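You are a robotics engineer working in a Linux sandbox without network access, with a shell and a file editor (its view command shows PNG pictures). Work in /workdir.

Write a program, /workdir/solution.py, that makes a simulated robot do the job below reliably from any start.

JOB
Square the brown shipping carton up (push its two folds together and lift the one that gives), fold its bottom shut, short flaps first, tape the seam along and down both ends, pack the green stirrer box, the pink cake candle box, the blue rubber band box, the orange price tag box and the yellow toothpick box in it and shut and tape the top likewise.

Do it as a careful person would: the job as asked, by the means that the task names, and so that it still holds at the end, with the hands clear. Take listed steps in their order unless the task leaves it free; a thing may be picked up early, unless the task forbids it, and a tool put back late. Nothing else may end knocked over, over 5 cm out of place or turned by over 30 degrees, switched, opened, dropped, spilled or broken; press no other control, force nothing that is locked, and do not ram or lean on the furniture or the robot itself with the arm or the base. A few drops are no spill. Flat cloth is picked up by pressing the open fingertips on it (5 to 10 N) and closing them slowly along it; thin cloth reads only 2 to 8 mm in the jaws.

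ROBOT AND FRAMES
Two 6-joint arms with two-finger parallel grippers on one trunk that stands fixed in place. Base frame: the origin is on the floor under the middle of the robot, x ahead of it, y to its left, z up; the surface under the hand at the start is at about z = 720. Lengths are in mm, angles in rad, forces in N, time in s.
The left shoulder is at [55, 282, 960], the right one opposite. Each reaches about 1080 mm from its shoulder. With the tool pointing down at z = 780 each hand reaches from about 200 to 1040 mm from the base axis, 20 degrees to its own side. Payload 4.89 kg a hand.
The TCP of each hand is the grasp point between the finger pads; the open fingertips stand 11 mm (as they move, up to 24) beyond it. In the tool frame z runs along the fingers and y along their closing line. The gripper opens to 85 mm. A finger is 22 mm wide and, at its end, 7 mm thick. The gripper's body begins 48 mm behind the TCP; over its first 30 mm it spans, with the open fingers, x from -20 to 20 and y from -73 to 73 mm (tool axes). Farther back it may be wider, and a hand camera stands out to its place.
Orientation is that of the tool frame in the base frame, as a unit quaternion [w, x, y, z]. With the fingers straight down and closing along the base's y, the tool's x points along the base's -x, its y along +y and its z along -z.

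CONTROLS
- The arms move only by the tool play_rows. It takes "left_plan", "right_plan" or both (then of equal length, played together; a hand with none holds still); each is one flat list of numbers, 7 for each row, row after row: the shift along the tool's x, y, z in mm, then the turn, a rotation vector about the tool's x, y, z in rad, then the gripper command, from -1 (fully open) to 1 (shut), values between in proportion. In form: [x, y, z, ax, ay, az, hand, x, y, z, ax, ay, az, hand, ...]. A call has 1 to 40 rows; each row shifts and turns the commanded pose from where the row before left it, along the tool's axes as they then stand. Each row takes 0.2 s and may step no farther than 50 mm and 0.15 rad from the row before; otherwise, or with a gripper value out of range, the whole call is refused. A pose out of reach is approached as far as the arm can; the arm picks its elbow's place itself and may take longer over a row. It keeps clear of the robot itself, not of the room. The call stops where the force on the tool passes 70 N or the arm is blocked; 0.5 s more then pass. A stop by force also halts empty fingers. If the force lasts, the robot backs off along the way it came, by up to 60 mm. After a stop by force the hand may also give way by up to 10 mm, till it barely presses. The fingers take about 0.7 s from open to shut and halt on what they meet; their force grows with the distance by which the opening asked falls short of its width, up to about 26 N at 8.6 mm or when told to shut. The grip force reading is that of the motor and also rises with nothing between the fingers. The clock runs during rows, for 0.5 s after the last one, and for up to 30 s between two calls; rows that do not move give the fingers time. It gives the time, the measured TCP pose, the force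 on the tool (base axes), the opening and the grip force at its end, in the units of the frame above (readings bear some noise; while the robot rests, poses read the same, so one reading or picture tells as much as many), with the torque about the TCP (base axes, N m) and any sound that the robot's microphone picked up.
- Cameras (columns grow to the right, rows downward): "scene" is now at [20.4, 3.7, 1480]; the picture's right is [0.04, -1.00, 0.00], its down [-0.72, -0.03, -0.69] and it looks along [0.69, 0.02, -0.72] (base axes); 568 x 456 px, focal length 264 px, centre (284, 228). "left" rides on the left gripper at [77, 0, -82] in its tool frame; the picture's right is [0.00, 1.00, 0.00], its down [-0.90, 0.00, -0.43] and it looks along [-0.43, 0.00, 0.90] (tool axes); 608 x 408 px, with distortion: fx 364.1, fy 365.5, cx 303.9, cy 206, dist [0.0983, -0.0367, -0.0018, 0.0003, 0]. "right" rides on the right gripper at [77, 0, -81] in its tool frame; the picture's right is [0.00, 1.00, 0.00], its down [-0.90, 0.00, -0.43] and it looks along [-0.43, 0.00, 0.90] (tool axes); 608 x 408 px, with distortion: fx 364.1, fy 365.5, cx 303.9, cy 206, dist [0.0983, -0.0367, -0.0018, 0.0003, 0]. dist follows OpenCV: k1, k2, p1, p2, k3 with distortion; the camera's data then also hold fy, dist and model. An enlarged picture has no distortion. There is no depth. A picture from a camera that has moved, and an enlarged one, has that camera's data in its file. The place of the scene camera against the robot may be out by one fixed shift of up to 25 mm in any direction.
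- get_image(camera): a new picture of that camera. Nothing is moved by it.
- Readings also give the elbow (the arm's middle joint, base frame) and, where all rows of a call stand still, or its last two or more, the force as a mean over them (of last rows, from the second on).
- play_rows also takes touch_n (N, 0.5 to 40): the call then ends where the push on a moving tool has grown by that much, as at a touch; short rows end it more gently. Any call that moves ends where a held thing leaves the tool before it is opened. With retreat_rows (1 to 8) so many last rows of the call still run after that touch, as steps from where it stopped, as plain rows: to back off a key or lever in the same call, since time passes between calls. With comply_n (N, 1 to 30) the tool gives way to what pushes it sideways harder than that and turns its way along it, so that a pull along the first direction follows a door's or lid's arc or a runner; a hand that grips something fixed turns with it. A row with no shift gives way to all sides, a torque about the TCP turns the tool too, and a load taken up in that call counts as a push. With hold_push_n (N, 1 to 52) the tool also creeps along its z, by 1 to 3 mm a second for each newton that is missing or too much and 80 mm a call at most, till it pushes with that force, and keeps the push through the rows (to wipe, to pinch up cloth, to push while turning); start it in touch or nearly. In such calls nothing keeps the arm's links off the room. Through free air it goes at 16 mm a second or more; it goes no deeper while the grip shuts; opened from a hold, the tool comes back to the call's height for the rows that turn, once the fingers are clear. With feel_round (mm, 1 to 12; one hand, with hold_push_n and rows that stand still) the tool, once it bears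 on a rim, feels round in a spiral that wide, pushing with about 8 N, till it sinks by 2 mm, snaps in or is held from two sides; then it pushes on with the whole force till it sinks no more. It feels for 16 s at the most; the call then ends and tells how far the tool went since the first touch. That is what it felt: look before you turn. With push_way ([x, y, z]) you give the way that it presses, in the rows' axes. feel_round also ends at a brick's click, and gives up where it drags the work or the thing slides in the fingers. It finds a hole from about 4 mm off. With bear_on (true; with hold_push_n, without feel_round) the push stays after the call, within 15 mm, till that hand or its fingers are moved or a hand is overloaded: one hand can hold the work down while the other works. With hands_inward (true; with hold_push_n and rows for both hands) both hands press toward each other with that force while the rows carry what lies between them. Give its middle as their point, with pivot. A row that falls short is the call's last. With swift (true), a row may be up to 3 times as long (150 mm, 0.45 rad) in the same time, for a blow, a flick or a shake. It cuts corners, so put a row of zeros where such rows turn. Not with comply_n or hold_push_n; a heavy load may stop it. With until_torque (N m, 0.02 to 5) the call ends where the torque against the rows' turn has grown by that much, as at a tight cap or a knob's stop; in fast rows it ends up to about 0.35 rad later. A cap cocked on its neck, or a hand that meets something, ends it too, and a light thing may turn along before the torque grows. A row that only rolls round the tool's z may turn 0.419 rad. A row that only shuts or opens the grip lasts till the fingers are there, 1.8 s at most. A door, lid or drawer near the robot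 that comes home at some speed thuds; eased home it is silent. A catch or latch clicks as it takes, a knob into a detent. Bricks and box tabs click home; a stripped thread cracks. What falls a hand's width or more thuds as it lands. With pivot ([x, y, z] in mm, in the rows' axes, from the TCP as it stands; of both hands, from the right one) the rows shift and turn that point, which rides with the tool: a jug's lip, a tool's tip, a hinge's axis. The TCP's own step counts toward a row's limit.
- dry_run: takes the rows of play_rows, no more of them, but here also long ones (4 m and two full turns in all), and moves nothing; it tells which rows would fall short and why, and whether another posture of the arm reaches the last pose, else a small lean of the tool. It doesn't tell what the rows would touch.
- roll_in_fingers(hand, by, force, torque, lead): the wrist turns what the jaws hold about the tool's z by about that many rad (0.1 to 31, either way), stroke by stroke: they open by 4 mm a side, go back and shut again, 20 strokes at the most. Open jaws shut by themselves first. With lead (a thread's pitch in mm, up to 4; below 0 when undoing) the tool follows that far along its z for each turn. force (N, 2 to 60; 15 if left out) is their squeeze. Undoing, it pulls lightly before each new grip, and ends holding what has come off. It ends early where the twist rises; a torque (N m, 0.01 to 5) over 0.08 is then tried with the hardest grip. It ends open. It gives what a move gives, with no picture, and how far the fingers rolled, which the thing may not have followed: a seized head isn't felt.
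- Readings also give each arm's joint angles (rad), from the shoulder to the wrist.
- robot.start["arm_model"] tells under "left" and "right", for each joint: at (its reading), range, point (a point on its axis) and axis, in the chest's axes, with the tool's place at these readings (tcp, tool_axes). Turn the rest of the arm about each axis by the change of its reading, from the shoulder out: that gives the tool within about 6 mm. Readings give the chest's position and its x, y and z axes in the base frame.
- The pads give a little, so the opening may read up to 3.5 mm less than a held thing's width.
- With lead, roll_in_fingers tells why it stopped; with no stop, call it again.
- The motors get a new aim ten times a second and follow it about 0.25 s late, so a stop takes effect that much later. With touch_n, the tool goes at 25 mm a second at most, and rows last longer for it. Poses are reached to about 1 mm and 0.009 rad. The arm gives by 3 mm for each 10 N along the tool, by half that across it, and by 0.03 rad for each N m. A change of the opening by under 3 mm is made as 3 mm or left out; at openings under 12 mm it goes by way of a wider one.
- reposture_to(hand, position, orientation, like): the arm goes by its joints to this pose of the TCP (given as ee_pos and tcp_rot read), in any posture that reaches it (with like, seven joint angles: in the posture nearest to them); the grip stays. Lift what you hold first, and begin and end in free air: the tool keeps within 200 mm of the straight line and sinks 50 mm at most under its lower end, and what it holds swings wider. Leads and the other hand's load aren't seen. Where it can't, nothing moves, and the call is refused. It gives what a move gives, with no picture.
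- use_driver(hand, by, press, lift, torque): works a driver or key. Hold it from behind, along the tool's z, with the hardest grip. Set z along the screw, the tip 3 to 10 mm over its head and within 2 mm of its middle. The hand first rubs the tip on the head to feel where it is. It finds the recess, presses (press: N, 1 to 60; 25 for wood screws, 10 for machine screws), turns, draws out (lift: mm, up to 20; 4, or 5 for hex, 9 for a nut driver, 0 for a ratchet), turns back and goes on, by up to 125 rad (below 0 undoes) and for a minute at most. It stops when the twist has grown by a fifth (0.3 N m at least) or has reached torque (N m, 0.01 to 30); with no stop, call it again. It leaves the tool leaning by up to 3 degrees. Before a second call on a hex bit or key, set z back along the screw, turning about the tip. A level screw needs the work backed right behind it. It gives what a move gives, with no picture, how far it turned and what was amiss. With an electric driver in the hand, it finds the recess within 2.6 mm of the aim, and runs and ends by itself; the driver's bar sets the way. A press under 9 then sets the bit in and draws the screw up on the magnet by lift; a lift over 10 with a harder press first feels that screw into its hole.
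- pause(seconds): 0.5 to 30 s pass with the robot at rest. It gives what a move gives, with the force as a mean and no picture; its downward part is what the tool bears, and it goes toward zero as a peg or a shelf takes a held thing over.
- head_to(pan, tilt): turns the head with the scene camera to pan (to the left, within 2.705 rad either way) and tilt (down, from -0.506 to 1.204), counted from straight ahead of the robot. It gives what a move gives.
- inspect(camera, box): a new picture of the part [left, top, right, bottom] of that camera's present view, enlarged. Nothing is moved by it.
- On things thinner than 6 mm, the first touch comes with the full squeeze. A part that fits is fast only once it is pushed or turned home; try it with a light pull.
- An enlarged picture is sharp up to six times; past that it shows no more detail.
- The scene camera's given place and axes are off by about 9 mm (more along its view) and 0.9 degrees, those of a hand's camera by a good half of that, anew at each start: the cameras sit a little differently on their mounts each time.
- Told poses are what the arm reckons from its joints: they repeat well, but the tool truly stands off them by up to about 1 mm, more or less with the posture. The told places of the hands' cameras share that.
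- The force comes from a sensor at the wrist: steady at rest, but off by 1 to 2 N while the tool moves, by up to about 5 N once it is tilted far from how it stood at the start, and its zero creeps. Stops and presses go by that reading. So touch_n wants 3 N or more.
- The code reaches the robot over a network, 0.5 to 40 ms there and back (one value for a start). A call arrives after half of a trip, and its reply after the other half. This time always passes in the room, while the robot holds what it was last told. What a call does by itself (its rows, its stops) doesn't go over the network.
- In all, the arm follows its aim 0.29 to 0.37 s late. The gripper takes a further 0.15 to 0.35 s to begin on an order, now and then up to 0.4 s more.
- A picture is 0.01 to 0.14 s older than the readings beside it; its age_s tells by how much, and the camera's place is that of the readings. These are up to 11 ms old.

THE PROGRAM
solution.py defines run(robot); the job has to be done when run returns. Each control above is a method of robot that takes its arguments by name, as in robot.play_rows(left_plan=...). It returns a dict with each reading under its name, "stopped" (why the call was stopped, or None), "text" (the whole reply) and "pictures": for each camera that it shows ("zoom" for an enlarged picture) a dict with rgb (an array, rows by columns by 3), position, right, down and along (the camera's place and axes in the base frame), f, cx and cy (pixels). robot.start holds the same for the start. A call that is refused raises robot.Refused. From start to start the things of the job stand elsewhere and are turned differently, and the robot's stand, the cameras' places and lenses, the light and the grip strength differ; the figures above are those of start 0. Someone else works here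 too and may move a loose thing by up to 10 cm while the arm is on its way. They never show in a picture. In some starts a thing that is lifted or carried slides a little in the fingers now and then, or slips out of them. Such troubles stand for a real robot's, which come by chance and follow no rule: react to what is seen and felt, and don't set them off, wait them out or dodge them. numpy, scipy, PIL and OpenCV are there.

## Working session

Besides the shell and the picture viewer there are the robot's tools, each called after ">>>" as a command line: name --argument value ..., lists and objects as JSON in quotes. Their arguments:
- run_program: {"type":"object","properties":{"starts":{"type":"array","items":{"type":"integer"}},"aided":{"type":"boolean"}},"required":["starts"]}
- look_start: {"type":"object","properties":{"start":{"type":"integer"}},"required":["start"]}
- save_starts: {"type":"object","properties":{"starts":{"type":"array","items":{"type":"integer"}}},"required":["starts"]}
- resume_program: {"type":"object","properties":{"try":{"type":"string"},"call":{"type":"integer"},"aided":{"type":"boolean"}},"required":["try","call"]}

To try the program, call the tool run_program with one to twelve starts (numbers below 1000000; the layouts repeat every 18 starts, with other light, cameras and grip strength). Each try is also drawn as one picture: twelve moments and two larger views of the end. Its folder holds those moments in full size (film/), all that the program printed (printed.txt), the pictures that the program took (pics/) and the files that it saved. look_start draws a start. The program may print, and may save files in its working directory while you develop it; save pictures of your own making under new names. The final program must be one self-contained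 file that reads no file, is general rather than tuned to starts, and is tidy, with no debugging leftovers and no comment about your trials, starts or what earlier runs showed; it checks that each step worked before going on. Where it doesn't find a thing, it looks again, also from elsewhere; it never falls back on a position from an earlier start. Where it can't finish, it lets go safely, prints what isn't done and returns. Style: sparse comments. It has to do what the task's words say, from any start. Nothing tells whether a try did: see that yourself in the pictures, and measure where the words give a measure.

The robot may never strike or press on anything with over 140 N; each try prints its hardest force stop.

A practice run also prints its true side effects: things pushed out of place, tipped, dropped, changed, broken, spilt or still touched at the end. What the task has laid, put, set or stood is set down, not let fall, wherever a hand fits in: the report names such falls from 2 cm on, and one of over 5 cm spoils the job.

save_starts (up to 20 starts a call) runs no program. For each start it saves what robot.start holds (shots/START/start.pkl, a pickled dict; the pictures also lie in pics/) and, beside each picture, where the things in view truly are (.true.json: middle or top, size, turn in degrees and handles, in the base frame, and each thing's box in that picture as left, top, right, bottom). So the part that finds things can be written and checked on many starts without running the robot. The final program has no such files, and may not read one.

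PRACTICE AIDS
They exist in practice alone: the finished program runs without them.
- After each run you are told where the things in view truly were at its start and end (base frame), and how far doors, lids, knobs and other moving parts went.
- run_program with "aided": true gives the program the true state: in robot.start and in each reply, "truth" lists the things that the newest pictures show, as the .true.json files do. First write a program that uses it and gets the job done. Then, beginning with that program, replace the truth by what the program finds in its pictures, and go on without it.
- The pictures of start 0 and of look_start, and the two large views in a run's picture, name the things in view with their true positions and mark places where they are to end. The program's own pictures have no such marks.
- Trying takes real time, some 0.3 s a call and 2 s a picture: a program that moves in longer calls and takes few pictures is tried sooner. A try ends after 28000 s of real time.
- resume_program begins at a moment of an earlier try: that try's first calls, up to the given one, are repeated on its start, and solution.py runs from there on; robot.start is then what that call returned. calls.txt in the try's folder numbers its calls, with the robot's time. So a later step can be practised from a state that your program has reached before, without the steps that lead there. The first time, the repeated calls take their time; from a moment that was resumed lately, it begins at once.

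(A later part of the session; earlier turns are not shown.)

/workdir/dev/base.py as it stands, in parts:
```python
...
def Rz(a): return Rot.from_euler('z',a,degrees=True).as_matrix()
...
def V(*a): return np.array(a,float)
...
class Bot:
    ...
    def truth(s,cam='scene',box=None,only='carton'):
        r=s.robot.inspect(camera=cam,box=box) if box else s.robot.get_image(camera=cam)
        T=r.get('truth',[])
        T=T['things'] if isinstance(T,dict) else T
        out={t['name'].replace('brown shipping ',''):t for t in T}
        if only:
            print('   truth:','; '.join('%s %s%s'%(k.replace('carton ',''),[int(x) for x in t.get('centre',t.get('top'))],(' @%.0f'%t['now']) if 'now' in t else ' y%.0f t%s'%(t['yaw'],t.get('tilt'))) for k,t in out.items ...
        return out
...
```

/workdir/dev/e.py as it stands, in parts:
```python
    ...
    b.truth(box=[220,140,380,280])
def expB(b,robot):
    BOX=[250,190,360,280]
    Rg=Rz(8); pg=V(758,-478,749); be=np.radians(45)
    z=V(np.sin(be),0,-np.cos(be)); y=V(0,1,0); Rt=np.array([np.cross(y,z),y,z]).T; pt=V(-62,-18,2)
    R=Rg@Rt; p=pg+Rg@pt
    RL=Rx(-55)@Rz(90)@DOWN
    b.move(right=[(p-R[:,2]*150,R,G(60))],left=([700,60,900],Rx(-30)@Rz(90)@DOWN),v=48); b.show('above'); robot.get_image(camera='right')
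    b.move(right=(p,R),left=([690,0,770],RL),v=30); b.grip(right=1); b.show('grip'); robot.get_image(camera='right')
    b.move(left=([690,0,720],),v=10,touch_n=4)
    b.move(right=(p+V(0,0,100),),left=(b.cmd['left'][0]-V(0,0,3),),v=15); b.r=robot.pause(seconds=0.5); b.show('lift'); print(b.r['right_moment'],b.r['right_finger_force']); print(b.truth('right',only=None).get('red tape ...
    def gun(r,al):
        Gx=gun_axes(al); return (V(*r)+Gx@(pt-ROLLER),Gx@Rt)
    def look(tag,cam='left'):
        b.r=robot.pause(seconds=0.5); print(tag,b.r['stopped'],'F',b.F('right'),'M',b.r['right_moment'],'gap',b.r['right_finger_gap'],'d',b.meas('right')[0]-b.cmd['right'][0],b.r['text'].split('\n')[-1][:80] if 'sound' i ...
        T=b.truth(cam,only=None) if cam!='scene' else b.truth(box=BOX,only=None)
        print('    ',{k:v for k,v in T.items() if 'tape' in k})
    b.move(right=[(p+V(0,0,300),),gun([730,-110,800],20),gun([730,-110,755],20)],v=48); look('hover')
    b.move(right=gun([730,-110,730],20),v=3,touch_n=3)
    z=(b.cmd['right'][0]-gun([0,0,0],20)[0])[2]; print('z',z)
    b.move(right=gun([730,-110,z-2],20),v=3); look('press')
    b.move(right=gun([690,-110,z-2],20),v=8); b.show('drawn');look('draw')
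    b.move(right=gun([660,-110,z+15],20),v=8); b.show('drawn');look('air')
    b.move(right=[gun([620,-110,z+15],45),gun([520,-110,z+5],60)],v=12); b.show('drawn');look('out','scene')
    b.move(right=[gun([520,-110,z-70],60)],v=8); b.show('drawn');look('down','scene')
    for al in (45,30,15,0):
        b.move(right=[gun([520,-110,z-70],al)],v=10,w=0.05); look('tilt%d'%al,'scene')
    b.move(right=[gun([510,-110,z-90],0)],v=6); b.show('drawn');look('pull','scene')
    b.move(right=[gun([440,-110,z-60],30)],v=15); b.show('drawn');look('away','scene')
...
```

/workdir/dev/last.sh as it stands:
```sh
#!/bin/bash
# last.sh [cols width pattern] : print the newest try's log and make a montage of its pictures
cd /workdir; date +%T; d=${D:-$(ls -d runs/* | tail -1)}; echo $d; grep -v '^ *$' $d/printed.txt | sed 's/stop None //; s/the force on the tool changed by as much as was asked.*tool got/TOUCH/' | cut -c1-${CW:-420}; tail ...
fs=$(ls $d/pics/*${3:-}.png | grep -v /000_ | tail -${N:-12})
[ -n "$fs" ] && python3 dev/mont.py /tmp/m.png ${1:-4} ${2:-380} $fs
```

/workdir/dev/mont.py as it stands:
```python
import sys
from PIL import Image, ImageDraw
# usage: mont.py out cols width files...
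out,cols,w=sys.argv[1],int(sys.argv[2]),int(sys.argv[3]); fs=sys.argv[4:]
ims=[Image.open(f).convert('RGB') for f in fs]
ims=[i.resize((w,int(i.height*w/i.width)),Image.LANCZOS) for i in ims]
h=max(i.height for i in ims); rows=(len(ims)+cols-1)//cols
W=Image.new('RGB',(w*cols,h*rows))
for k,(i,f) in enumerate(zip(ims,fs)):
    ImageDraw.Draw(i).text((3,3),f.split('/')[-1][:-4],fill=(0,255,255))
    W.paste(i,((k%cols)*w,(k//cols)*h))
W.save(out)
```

View /tmp/m.png

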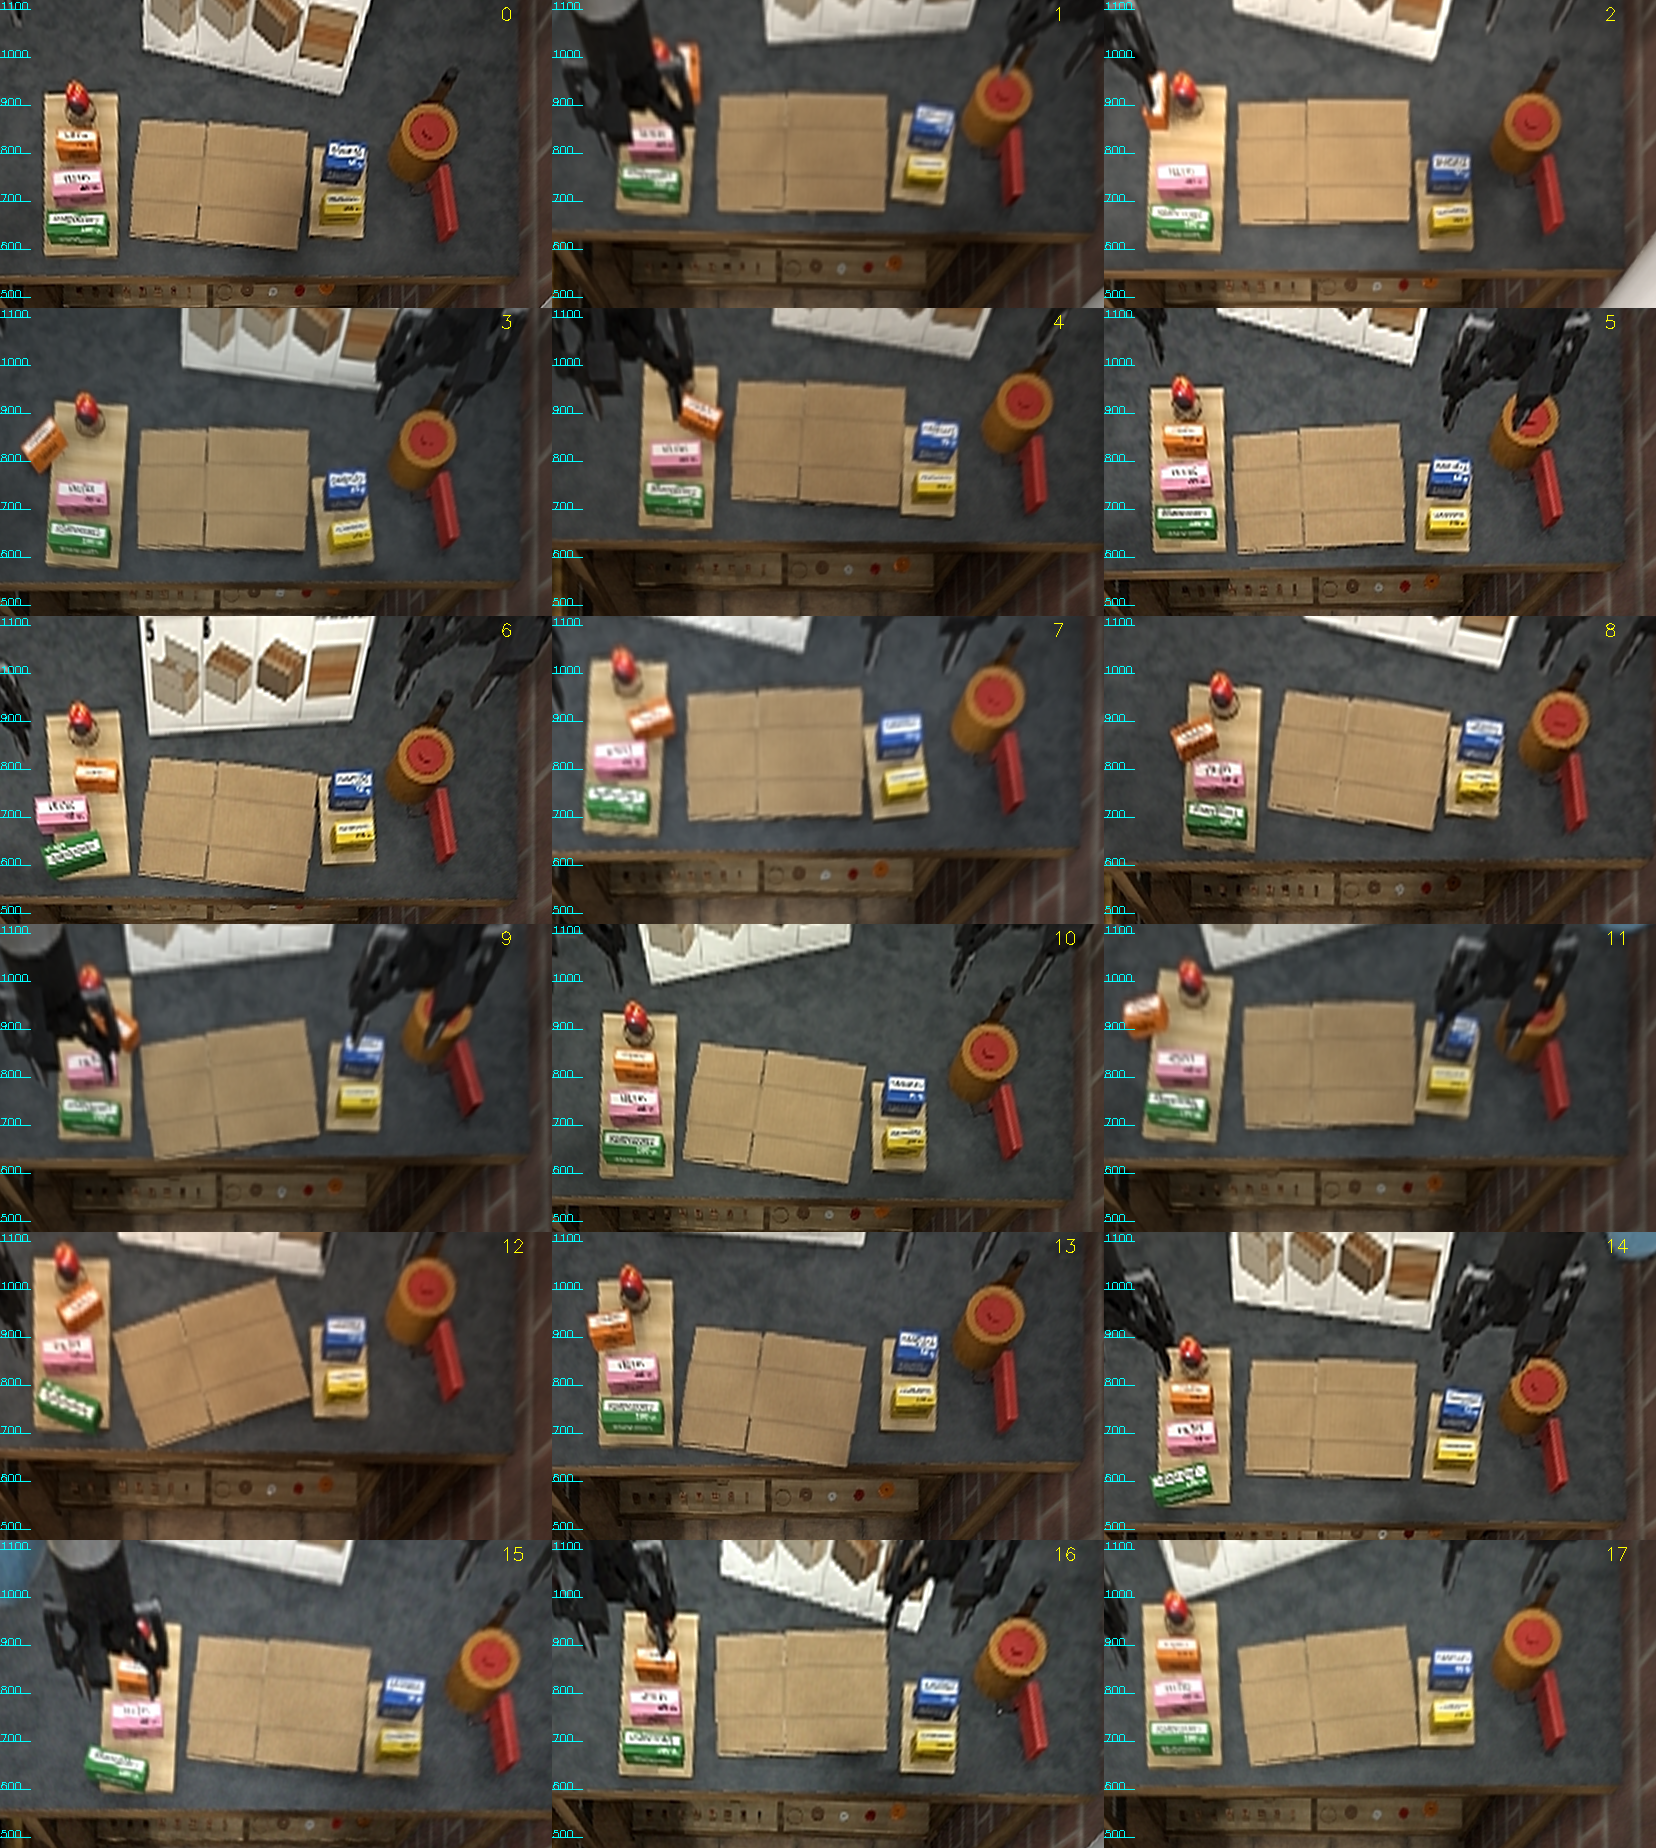

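```bash
cd /workdir; grep -A14 '== start 13' /tmp/starts.txt | grep -E 'start|gun|carton \[|back wall'; python3 - <<'E'
import re
s=open('/workdir/dev/e.py').read()
a=s.index('def expB'); 
B=s[a:]
B=B.replace("Rg=Rz(8); pg=V(758,-478,749)","g=b.truth(only=None)['red tape gun']; Rg=Rz(g['yaw']); pg=V(*g['centre'])")
for x,y in ((730,820),(690,780),(660,750),(620,710),(520,605),(510,595),(440,540)):
    B=B.replace('gun([%d,-110'%x,'gun([%d,-70 '%y)
B=B.replace('[700,60,900]','[790,100,900]').replace('[690,0,770]','[780,40,770]').replace('[690,0,720]','[780,40,720]').replace(',60)]',',50)]').replace('(45,30,15,0)','(35,20,0)').replace('BOX=[250,190,360,280]','BOX=[220,160,380,290]')
open('/workdir/dev/e.py','w').write(s[:a]+B)
E
cat dev/base.py dev/e.py > solution.py; sed -n '/def expB/,$p' dev/e.py
```

```text
== start 13 [680.7, 354.5, 981.8] [660.9, -240.0, 1025.4] [-0.0, -0.1, 959.9] [-0.028, 0.75]
   brown shipping carton [792.0, 17.0, 722.0] [210.0, 101.0, 4.0] -99.0
   brown shipping carton back wall [769.0, -121.0, 731.0] [752.0, -225.0, 729.0] 178.0
== start 14 [569.5, 228.4, 1002.5] [585.5, -252.1, 990.3] [-0.1, 0.2, 960.0] [-0.019, 0.827]
   brown shipping carton [769.0, 6.0, 722.0] [210.0, 101.0, 4.0] -93.0
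def expB(b,robot):
    BOX=[220,160,380,290]
    g=b.truth(only=None)['red tape gun']; Rg=Rz(g['yaw']); pg=V(*g['centre']); be=np.radians(45)
    z=V(np.sin(be),0,-np.cos(be)); y=V(0,1,0); Rt=np.array([np.cross(y,z),y,z]).T; pt=V(-62,-18,2)
    R=Rg@Rt; p=pg+Rg@pt
    RL=Rx(-55)@Rz(90)@DOWN
    b.move(right=[(p-R[:,2]*150,R,G(60))],left=([790,100,900],Rx(-30)@Rz(90)@DOWN),v=48); b.show('above'); robot.get_image(camera='right')
    b.move(right=(p,R),left=([780,40,770],RL),v=30); b.grip(right=1); b.show('grip'); robot.get_image(camera='right')
    b.move(left=([780,40,720],),v=10,touch_n=4)
    b.move(right=(p+V(0,0,100),),left=(b.cmd['left'][0]-V(0,0,3),),v=15); b.r=robot.pause(seconds=0.5); b.show('lift'); print(b.r['right_moment'],b.r['right_finger_force']); print(b.truth('right',only=None).get('red tape gun'))
    def gun(r,al):
        Gx=gun_axes(al); return (V(*r)+Gx@(pt-ROLLER),Gx@Rt)
    def look(tag,cam='left'):
        b.r=robot.pause(seconds=0.5); print(tag,b.r['stopped'],'F',b.F('right'),'M',b.r['right_moment'],'gap',b.r['right_finger_gap'],'d',b.meas('right')[0]-b.cmd['right'][0],b.r['text'].split('\n')[-1][:80] if 'sound' in b.r['text'] else '')
        T=b.truth(cam,only=None) if cam!='scene' else b.truth(box=BOX,only=None)
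        print('    ',{k:v for k,v in T.items() if 'tape' in k})
    b.move(right=[(p+V(0,0,300),),gun([820,-70 ,800],20),gun([820,-70 ,755],20)],v=48); look('hover')
    b.move(right=gun([820,-70 ,730],20),v=3,touch_n=3)
    z=(b.cmd['right'][0]-gun([0,0,0],20)[0])[2]; print('z',z)
    b.move(right=gun([820,-70 ,z-2],20),v=3); look('press')
    b.move(right=gun([780,-70 ,z-2],20),v=8); b.show('drawn');look('draw')
    b.move(right=gun([750,-70 ,z+15],20),v=8); b.show('drawn');look('air')
    b.move(right=[gun([710,-70 ,z+15],45),gun([605,-70 ,z+5],50)],v=12); b.show('drawn');look('out','scene')
    b.move(right=[gun([605,-70 ,z-70],50)],v=8); b.show('drawn');look('down','scene')
    for al in (35,20,0):
        b.move(right=[gun([605,-70 ,z-70],al)],v=10,w=0.05); look('tilt%d'%al,'scene')
    b.move(right=[gun([595,-70 ,z-90],0)],v=6); b.show('drawn');look('pull','scene')
    b.move(right=[gun([540,-70 ,z-60],30)],v=15); b.show('drawn');look('away','scene')
def run(robot):
    b=Bot(robot)
    (expA if abs(robot.start['pictures']['scene']['f']-264.3)<0.05 else expB)(b,robot)
    done()
```

```bash
cd /workdir; sed -i "s/g=b.truth(only=None)\['red tape gun'\];/b.move(right=([800,-520,1000],DOWN),v=48); g=b.truth('right',only=None)['red tape gun']; print(g);/" dev/e.py; cat dev/base.py dev/e.py > solution.py
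```

```text
(no output)
```

>>> run_program --starts '[0,13]' --aided true

```text
start 0: the program ran to its end; ended at 46 s after 29 calls; force stops 0; side effects: none; picture: runs/011_start0/film.png
truly, at the start (base frame, mm): brown shipping carton middle [739.0, 10.0, 722.0], turned -96.0 degrees; green stirrer box middle [625.0, 222.0, 747.0], turned -92.0 degrees; brown shipping carton inside top [695.0, 14.0, 793.0], turned -96.0 degrees; pink cake candle box middle [710.0, 222.0, 745.0], turned -86.0 degrees; blue rubber band box middle [755.0, -306.0, 749.0], turned -96.0 degrees; orange price tag box middle [792.0, 222.0, 746.0], turned -93.0 degrees; yellow toothpick box middle [665.0, -302.0, 747.0], turned -90.0 degrees; long goods board middle [750.0, 222.0, 730.0], turned -90.0 degrees; short goods board middle [713.0, -304.0, 726.0], turned -93.0 degrees; brown shipping carton right bottom flap middle [640.0, -156.0, 724.0], turned to -0.0 degrees (shut 90.0, open 0.0); brown shipping carton back wall middle [726.0, -129.0, 731.0], turned to 178.0 degrees (shut 90.0, open 0.0); brown shipping carton back bottom flap middle [640.0, -121.0, 731.0], turned to 0.0 degrees (shut 90.0, open 0.0); rubber ball middle [875.0, 222.0, 754.0], turned -90.0 degrees; brown shipping carton back top flap middle [812.0, -138.0, 731.0], turned to 0.0 degrees (shut 90.0, open 0.0); brown shipping carton left bottom flap middle [661.0, 53.0, 728.0], turned to 0.0 degrees (shut 90.0, open 0.0); brown shipping carton left wall middle [743.0, 45.0, 728.0], turned to 2.0 degrees (shut 90.0, open 0.0)
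truly, at the end (base frame, mm): brown shipping carton middle [683.0, 17.0, 841.0], turned -179.0 degrees; green stirrer box middle [625.0, 222.0, 747.0], turned -92.0 degrees; brown shipping carton inside top [685.0, -55.0, 886.0], turned -179.0 degrees; pink cake candle box middle [710.0, 222.0, 745.0], turned -86.0 degrees; blue rubber band box middle [755.0, -306.0, 749.0], turned -96.0 degrees; orange price tag box middle [792.0, 222.0, 746.0], turned -93.0 degrees; yellow toothpick box middle [665.0, -302.0, 747.0], turned -90.0 degrees; brown shipping carton front bottom flap middle [683.0, 17.0, 928.0], turned to 0.1 degrees (shut 90.0, open 0.0); brown shipping carton back bottom flap middle [682.0, -127.0, 928.0], turned to -0.0 degrees (shut 90.0, open 0.0); brown shipping carton back wall middle [682.0, -127.0, 841.0], turned to 91.9 degrees (shut 90.0, open 0.0); brown shipping carton left bottom flap middle [789.0, -53.0, 924.0], turned to 0.0 degrees (shut 90.0, open 0.0); brown shipping carton right bottom flap middle [576.0, -57.0, 924.0], turned to 0.0 degrees (shut 90.0, open 0.0); brown shipping carton front top flap middle [683.0, 16.0, 755.0], turned to 1.1 degrees (shut 90.0, open 0.0); brown shipping carton back top flap middle [682.0, -127.0, 755.0], turned to -0.0 degrees (shut 90.0, open 0.0); short goods board middle [713.0, -304.0, 726.0], turned -93.0 degrees; brown shipping carton left wall middle [789.0, -53.0, 841.0], turned to 88.1 degrees (shut 90.0, open 0.0)
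truly, parts that move: brown shipping carton right bottom flap turns from 90 (shut) to 0 (open) degrees: -0 at the start, -0 to -0 on the way, 0 at the end; brown shipping carton back wall turns from 90 (shut) to 0 (open) degrees: 178 at the start, 45.6 to 178 on the way, 91.9 at the end; brown shipping carton back bottom flap turns from 90 (shut) to 0 (open) degrees: 0 at the start, 0 to 0 on the way, -0 at the end; brown shipping carton back top flap turns from 90 (shut) to 0 (open) degrees: 0 at the start, 0 to 0 on the way, -0 at the end; brown shipping carton left bottom flap turns from 90 (shut) to 0 (open) degrees: 0 at the start, 0 to 0 on the way, 0 at the end; brown shipping carton left wall turns from 90 (shut) to 0 (open) degrees: 2 at the start, 2 to 134.4 on the way, 88.1 at the end; brown shipping carton front bottom flap turns from 90 (shut) to 0 (open) degrees: 0 at the start, 0 to 0.1 on the way, 0.1 at the end; brown shipping carton front top flap turns from 90 (shut) to 0 (open) degrees: 0 at the start, 0 to 1.1 on the way, 1.1 at the end

start 13: the program ran to its end; ended at 78 s after 47 calls; force stops 0; side effects: tape gun is still touched; picture: runs/011_start13/film.png
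truly, at the start (base frame, mm): brown shipping carton middle [792.0, 17.0, 722.0], turned -99.0 degrees; green stirrer box middle [725.0, 222.0, 747.0], turned -92.0 degrees; brown shipping carton inside top [748.0, 24.0, 793.0], turned -99.0 degrees; pink cake candle box middle [810.0, 222.0, 745.0], turned -86.0 degrees; blue rubber band box middle [840.0, -330.0, 749.0], turned -95.0 degrees; orange price tag box middle [897.0, 265.0, 746.0], turned -80.0 degrees; yellow toothpick box middle [750.0, -327.0, 747.0], turned -89.0 degrees; brown shipping carton right bottom flap middle [682.0, -142.0, 724.0], turned to -0.0 degrees (shut 90.0, open 0.0); brown shipping carton back bottom flap middle [684.0, -107.0, 731.0], turned to 0.0 degrees (shut 90.0, open 0.0); brown shipping carton right wall middle [763.0, -156.0, 724.0], turned to 2.0 degrees (shut 90.0, open 0.0); long goods board middle [850.0, 222.0, 730.0], turned -90.0 degrees; brown shipping carton back wall middle [769.0, -121.0, 731.0], turned to 178.0 degrees (shut 90.0, open 0.0); short goods board middle [798.0, -329.0, 726.0], turned -92.0 degrees; brown shipping carton right top flap middle [845.0, -169.0, 724.0], turned to -0.0 degrees (shut 90.0, open 0.0); brown shipping carton back top flap middle [854.0, -135.0, 731.0], turned to 0.0 degrees (shut 90.0, open 0.0); brown shipping carton left bottom flap middle [716.0, 65.0, 728.0], turned to 0.0 degrees (shut 90.0, open 0.0)
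truly, at the end (base frame, mm): brown shipping carton middle [704.0, 9.0, 722.0], turned -125.0 degrees; green stirrer box middle [725.0, 223.0, 747.0], turned -92.0 degrees; brown shipping carton inside top [667.0, 35.0, 794.0], turned -125.0 degrees; pink cake candle box middle [810.0, 223.0, 745.0], turned -86.0 degrees; blue rubber band box middle [840.0, -330.0, 749.0], turned -95.0 degrees; orange price tag box middle [897.0, 266.0, 746.0], turned -81.0 degrees; yellow toothpick box middle [750.0, -327.0, 747.0], turned -89.0 degrees; brown shipping carton left top flap middle [792.0, -9.0, 728.0], turned to 0.5 degrees (shut 90.0, open 0.0); brown shipping carton left wall middle [724.0, 38.0, 728.0], turned to 2.0 degrees (shut 90.0, open 0.0); red tape gun middle [494.0, -105.0, 835.0], turned -79.0 degrees; brown shipping carton front top flap middle [775.0, -40.0, 722.0], turned to -0.1 degrees (shut 90.0, open 0.0); brown shipping carton left bottom flap middle [656.0, 85.0, 728.0], turned to 0.2 degrees (shut 90.0, open 0.0); brown shipping carton back bottom flap middle [553.0, -57.0, 730.0], turned to 1.0 degrees (shut 90.0, open 0.0); brown shipping carton front bottom flap middle [633.0, 58.0, 722.0], turned to 0.1 degrees (shut 90.0, open 0.0); long goods board middle [850.0, 223.0, 730.0], turned -90.0 degrees; brown shipping carton back wall middle [624.0, -106.0, 731.0], turned to 178.0 degrees (shut 90.0, open 0.0)
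truly, parts that move: brown shipping carton right bottom flap turns from 90 (shut) to 0 (open) degrees: -0 at the start, -0 to -0 on the way, -0 at the end; brown shipping carton back bottom flap turns from 90 (shut) to 0 (open) degrees: 0 at the start, 0 to 1 on the way, 1 at the end; brown shipping carton right wall turns from 90 (shut) to 0 (open) degrees: 2 at the start, 2 to 2 on the way, 2 at the end; brown shipping carton back wall turns from 90 (shut) to 0 (open) degrees: 178 at the start, 178 to 178 on the way, 178 at the end; brown shipping carton right top flap turns from 90 (shut) to 0 (open) degrees: -0 at the start, -0 to -0 on the way, -0 at the end; brown shipping carton back top flap turns from 90 (shut) to 0 (open) degrees: 0 at the start, 0 to 0.6 on the way, 0.5 at the end; brown shipping carton left bottom flap turns from 90 (shut) to 0 (open) degrees: 0 at the start, 0 to 0.4 on the way, 0.2 at the end; brown shipping carton left wall turns from 90 (shut) to 0 (open) degrees: 2 at the start, 2 to 2 on the way, 2 at the end
```

```bash
cd /workdir; D=runs/011_start0 dev/last.sh; cp /tmp/m.png /tmp/m2.png; D=runs/011_start13 N=16 dev/last.sh 4 450
```

```text
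16:36:23
runs/011_start0
slid t=7.5 l p[640.3 200.5 899.3] F[0.1 0.3 0.2] gap 44.0 | r p[624.6 -57.5 742.7] F[3.3 0.8 7.6] gap 85.6
   truth: green stirrer box [625, 222, 747] y-92 t0; pink cake candle box [710, 222, 745] y-86 t0; blue rubber band box [755, -306, 749] y-96 t0; orange price tag box [792, 222, 746] y-93 t0; yellow toothpick box [665, -302, 747] y-90 t0
[637.  13. 722.] -90.0
table t=14.5 stop stopped in row 4 (left hand): TOUCH l p[634.2 133.4 742.1] F[0.3 0.3 0.9] gap 44.0 | r p[ 604.3 -249.5  744.2] F[ 0.3 -0.1 -0.2] gap 0.0
dz 0.02729626930743051
push t=17.1 l p[634.5 128.9 745.8] F[ 1.3 27.8  2.5] gap 44.0 | r p[ 604.5 -241.6  744.7] F[ -2.4 -30.2   3.6] gap 0.0
th12 t=19.1 l p[634.2 126.1 788.2] F[ 1.1 19.2  1.1] gap 44.0 | r p[ 604.  -242.8  744.2] F[ -2.3 -17.2   0.4] gap 0.0
   truth: left wall [638, 46, 762] @2; back wall [637, -128, 743] @178
th100 t=23.4 l p[633.1 -13.4 952.2] F[-0.4  0.4  5.6] gap 44.0 | r p[ 605.2 -156.2  746. ] F[ 0.1  1.1 -2.4] gap 0.0
   truth: left wall [637, -95, 939] @105; back wall [637, -149, 841] @75; right wall [637, -60, 729] @105
th133 t=26.9 l p[ 632.5 -118.5  897.4] F[0.  0.5 2.6] gap 44.0 | r p[ 604.1 -286.4  815.7] F[ 0.2  0.9 -0.5] gap 0.0
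   truth: left wall [637, -200, 875] @134; back wall [637, -198, 797] @46
th85 t=29.5 l p[633.1  42.7 954.1] F[0.3 0.1 3. ] gap 44.0 | r p[ 604.2 -286.3  815.6] F[ 0.6  0.7 -0.6] gap 0.0
   truth: left wall [637, -40, 935] @87; back wall [637, -118, 829] @93
   truth: carton [637, 57, 821] y-90 t69; inside [593, -10, 847] y-90 tNone; left wall [637, 22, 922] @69; left bottom flap [555, 22, 922] @0; left top flap [720, 22, 922] @0; front bottom flap [551, 57, 821] @0; front top flap [723, 57, 821] @0; back wall [637, -87, 823] @111; back bottom flap [551, -87, 823] @-0; back top flap [724, -87, 823] @-0
near t=36.7 l p[636.1  98.6 828.8] F[-2.1  3.1 -0.9] gap 50.0 | r p[ 635.6 -129.5  828.5] F[ 0.7 -1.  -0.6] gap 50.4
squeeze t=38.3 l p[637.   81.5 830.7] F[0.1 8.8 0.1] gap 50.8 | r p[ 636.2 -112.   829.4] F[-1.7 -9.6  0.4] gap 52.0
turned t=42.0 l p[686.2  41.4 850.3] F[-0.4  7.6 -1.1] gap 50.4 | r p[ 686.1 -151.8  850. ] F[ 0.6 -7.   0.4] gap 51.2
[0.049, 0.878, 0.0, 1.316, 1.47, 0.492, 1.646] [-0.108, 0.845, 0.0, 1.349, 1.304, 0.597, 1.443]
   truth: back wall [684, -127, 847] @91; left wall [790, -54, 846] @89; right wall [577, -58, 845] @89
down t=43.3 l p[686.9  41.  843.7] F[-0.8  7.5  3.5] gap 51.2 | r p[ 686.7 -152.   843.5] F[ 1.9 -6.2  4.8] gap 51.2
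   truth: carton [683, 17, 841] y-179 t90; inside [685, -55, 886] y-179 tNone; front bottom flap [683, 17, 928] @0; back bottom flap [682, -127, 928] @-0; back wall [682, -127, 841] @92; left bottom flap [789, -53, 924] @0; right bottom flap [576, -57, 924] @0; front top flap [683, 16, 755] @1; back top flap [682, -127, 755] @-0; left wall [789, -53, 841] @88
29 45.8 s inspect
16:36:24
runs/011_start13
{'name': 'red tape gun', 'centre': [849.0, -483.0, 749.0], 'size': [307.0, 125.0, 58.0], 'yaw': 4.0, 'tilt': 0, 'foot_top_z': [720.0, 778.0], 'handles': [[757.0, -508.0, 749.0]]}
above t=4.7 stop stopped in row 11 (right hand): the arm was blocked; the commanded pose is now the measured one l p[765.  155.  919.6] F[-0.3 -1.5 -0.4] gap 85.3 | r p[ 708.7 -514.5  890.7] F[-0.8  2.4  0.2] gap 60.5
grip t=8.3 l p[778.6  41.9 768.7] F[ 2.  -1.7 -0.7] gap 85.3 | r p[ 788.5 -504.8  749.4] F[0.2 2.1 0. ] gap 21.9
lift t=13.3 l p[779.2  41.9 745.2] F[ 1.8 -2.3  0.5] gap 85.3 | r p[ 787.6 -502.5  831.3] F[ 0.4  1.7 -4.4] gap 21.9
[-0.32, 0.37, -0.16] 25.7
{'name': 'red tape gun', 'centre': [848.0, -481.0, 830.0], 'size': [307.0, 125.0, 58.0], 'yaw': 4.0, 'tilt': 1, 'foot_top_z': [798.0, 862.0], 'handles': [[756.0, -505.0, 832.0]]}
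hover None F [ 0.1  1.9 -4.1] M [-0.34, 0.36, -0.21] gap 21.9 d [0.4 0.5 0.1] 
     {'red tape gun': {'name': 'red tape gun', 'centre': [848.0, -480.0, 848.0], 'size': [307.0, 125.0, 58.0], 'yaw': 4.0, 'tilt': 1, 'foot_top_z': [817.0, 880.0], 'handles': [[756.0, -505.0, 850.0]]}}
z 708.7568970119835
press None F [-1.   0.1 -0.1] M [-0.36, -0.23, -0.13] gap 21.9 d [0.4 0.1 1.1] 
     {'red tape gun': {'name': 'red tape gun', 'centre': [815.0, -94.0, 870.0], 'size': [307.0, 125.0, 58.0], 'yaw': -60.0, 'tilt': 61, 'foot_top_z': [711.0, 1029.0], 'handles': [[771.0, -47.0, 940.0]]}}
drawn t=49.7 l p[779.1  41.8 745.3] F[ 2.  -1.5 -0.2] gap 85.3 | r p[741.9 -71.3 910.6] F[-0.4  0.6  0.6] gap 21.9
draw None F [-0.5  1.3  1.6] M [-0.32, -0.14, -0.05] gap 21.9 d [1.1 0.7 1.5] 
     {'red tape gun': {'name': 'red tape gun', 'centre': [776.0, -93.0, 870.0], 'size': [307.0, 125.0, 58.0], 'yaw': -60.0, 'tilt': 62, 'foot_top_z': [711.0, 1030.0], 'handles': [[732.0, -46.0, 941.0]]}}
drawn t=52.4 l p[779.1  41.8 745.2] F[ 1.8 -1.6 -0.5] gap 85.3 | r p[711.8 -71.2 926.5] F[-1.4  1.2 -3.9] gap 21.9
air None F [-1.2  1.3 -3.8] M [0.01, 0.05, -0.13] gap 21.9 d [1.  0.8 0.3] 
     {'red tape gun': {'name': 'red tape gun', 'centre': [745.0, -93.0, 885.0], 'size': [307.0, 125.0, 58.0], 'yaw': -60.0, 'tilt': 62, 'foot_top_z': [725.0, 1045.0], 'handles': [[702.0, -46.0, 957.0]]}}
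drawn t=58.4 l p[779.1  41.9 746.8] F[ 1.1 -2.6  3.7] gap 85.3 | r p[469.7 -68.8 875.5] F[-0.9  2.3  3.1] gap 22.4
out None F [-0.5  2.   2.9] M [-0.57, -0.7, -0.22] gap 22.4 d [-0.3  3.2  6. ] 
     {'red tape gun': {'name': 'red tape gun', 'centre': [518.0, -92.0, 860.0], 'size': [307.0, 125.0, 58.0], 'yaw': -39.0, 'tilt': 69, 'foot_top_z': [721.0, 998.0], 'handles': [[446.0, -42.0, 895.0]]}}
drawn t=62.0 l p[778.9  41.8 748.2] F[-1.4 -2.5  6.5] gap 85.3 | r p[468.2 -66.9 801.2] F[-2.7  5.1  6.6] gap 28.4
down None F [-3.4 -0.5 -1.7] M [-0.17, 0.1, -0.49] gap 21.9 d [-1.3  3.9  4.2] 
     {'red tape gun': {'name': 'red tape gun', 'centre': [498.0, -106.0, 796.0], 'size': [307.0, 125.0, 58.0], 'yaw': -73.0, 'tilt': 54, 'foot_top_z': [690.0, 902.0], 'handles': [[460.0, -19.0, 808.0]]}}
tilt35 None F [-1.8  1.8 -3.8] M [0.05, 0.01, -0.28] gap 21.9 d [-0.3  3.5  4. ] 
     {'red tape gun': {'name': 'red tape gun', 'centre': [542.0, -105.0, 818.0], 'size': [307.0, 125.0, 58.0], 'yaw': -77.0, 'tilt': 41, 'foot_top_z': [709.0, 927.0], 'handles': [[508.0, -19.0, 840.0]]}}
tilt20 None F [-2.1  1.7 -4.1] M [0.08, -0.1, -0.26] gap 21.9 d [0.5 2.8 3.3] 
     {'red tape gun': {'name': 'red tape gun', 'centre': [591.0, -106.0, 826.0], 'size': [307.0, 125.0, 58.0], 'yaw': -82.0, 'tilt': 31, 'foot_top_z': [719.0, 933.0], 'handles': [[563.0, -21.0, 858.0]]}}
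tilt0 None F [-1.7  1.2 -4. ] M [0.12, -0.1, -0.16] gap 21.9 d [0.1 1.9 3. ] 
     {'red tape gun': {'name': 'red tape gun', 'centre': [655.0, -106.0, 819.0], 'size': [307.0, 125.0, 58.0], 'yaw': -91.0, 'tilt': 25, 'foot_top_z': [726.0, 912.0], 'handles': [[639.0, -22.0, 859.0]]}}
drawn t=73.5 l p[779.4  41.7 746.7] F[ 1.9 -2.7  2.9] gap 85.3 | r p[627.3 -69.3 825.9] F[-0.4  0.   0.2] gap 21.9
pull None F [-0.2  0.4  0.5] M [-0.53, -0.07, 0.06] gap 21.9 d [-0.1  2.5  3.3] 
     {'red tape gun': {'name': 'red tape gun', 'centre': [645.0, -107.0, 803.0], 'size': [307.0, 125.0, 58.0], 'yaw': -90.0, 'tilt': 21, 'foot_top_z': [721.0, 886.0], 'handles': [[628.0, -20.0, 837.0]]}}
drawn t=77.3 l p[779.2  41.5 745.2] F[ 1.3 -1.6 -0.5] gap 85.3 | r p[466.9 -67.8 846.4] F[-1.5  1.6 -3.8] gap 21.9
away None F [-1.7  1.4 -4. ] M [0.11, -0.04, -0.24] gap 21.9 d [0.6 3.5 5.5] 
     {'red tape gun': {'name': 'red tape gun', 'centre': [494.0, -105.0, 835.0], 'size': [307.0, 125.0, 58.0], 'yaw': -79.0, 'tilt': 36, 'foot_top_z': [729.0, 940.0], 'handles': [[462.0, -19.0, 858.0]]}}
47 78.3 s inspect
```

View /tmp/m2.png

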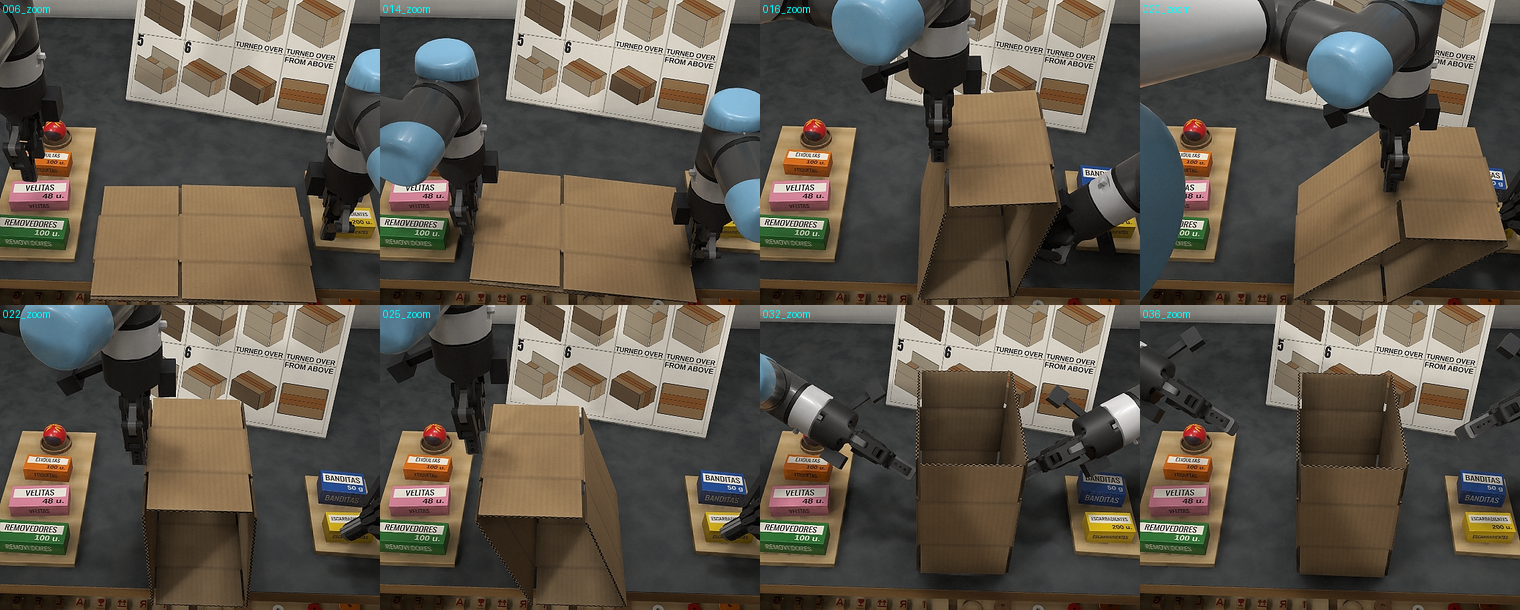

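View /tmp/m.png

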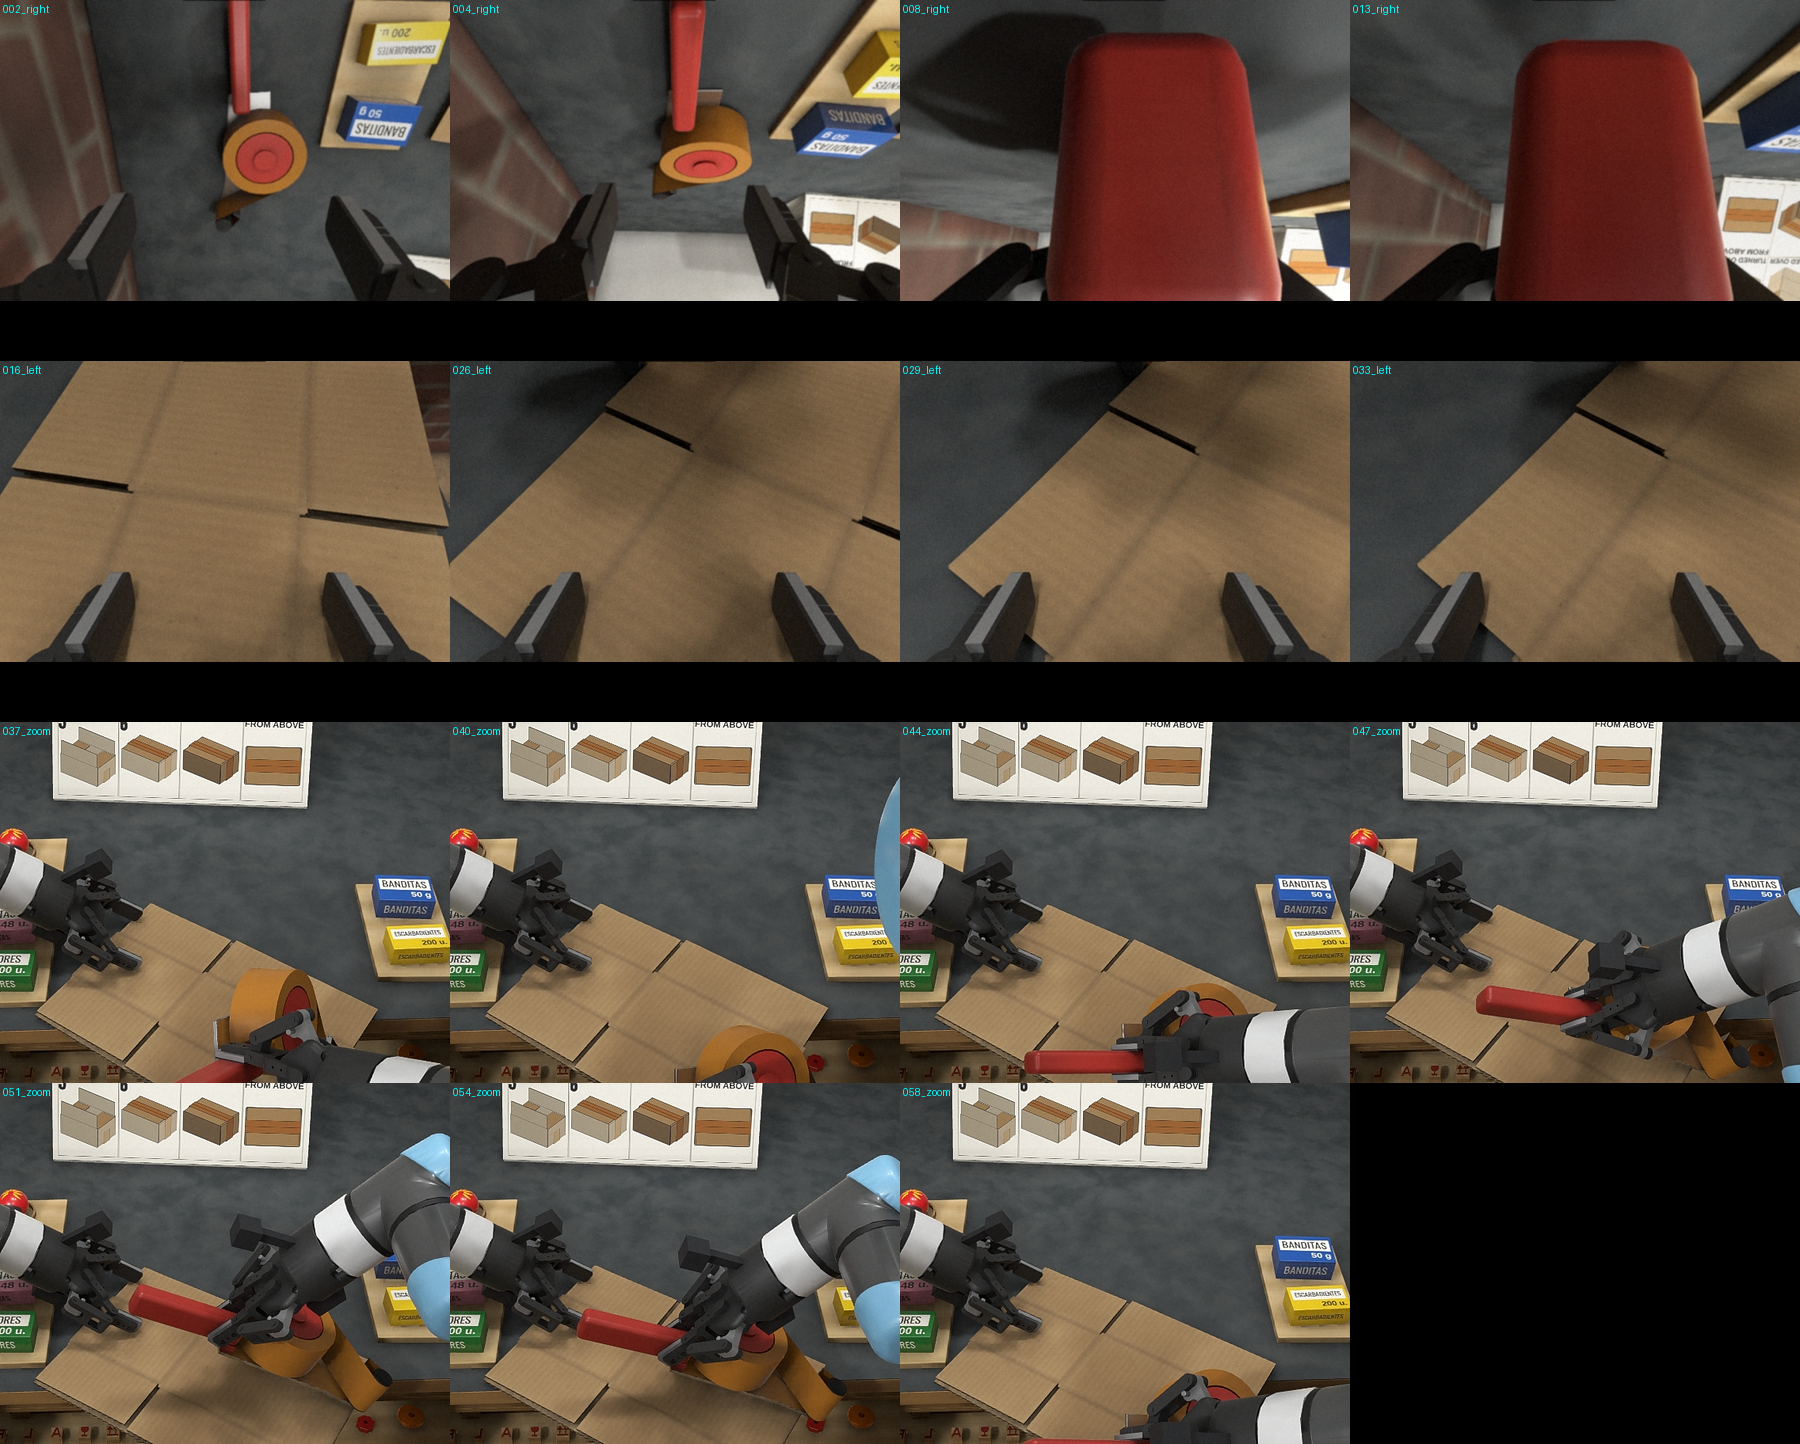

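```bash
cd /workdir; head -20 runs/011_start13/calls.txt; ls runs/011_start13 runs/011_start13/film
```

```text
1 2.0 s play_rows
2 2.0 s get_image
3 4.7 s play_rows
4 4.7 s get_image
5 6.7 s play_rows
6 8.3 s play_rows
7 8.3 s get_image
8 10.2 s play_rows
9 12.3 s play_rows
10 13.3 s pause
11 13.3 s get_image
12 14.2 s play_rows
13 15.2 s pause
14 15.2 s get_image
15 23.9 s play_rows
16 32.5 s play_rows
17 38.7 s play_rows
18 47.1 s play_rows
19 48.1 s pause
20 48.1 s get_image
runs/011_start13:
calls.txt
film
film.png
pics
printed.txt
solution.py

runs/011_start13/film:
00_0s.png
01_7s.png
02_12s.png
03_24s.png
04_32s.png
05_39s.png
06_52s.png
07_58s.png
08_65s.png
09_71s.png
10_77s.png
11_78s.png
```

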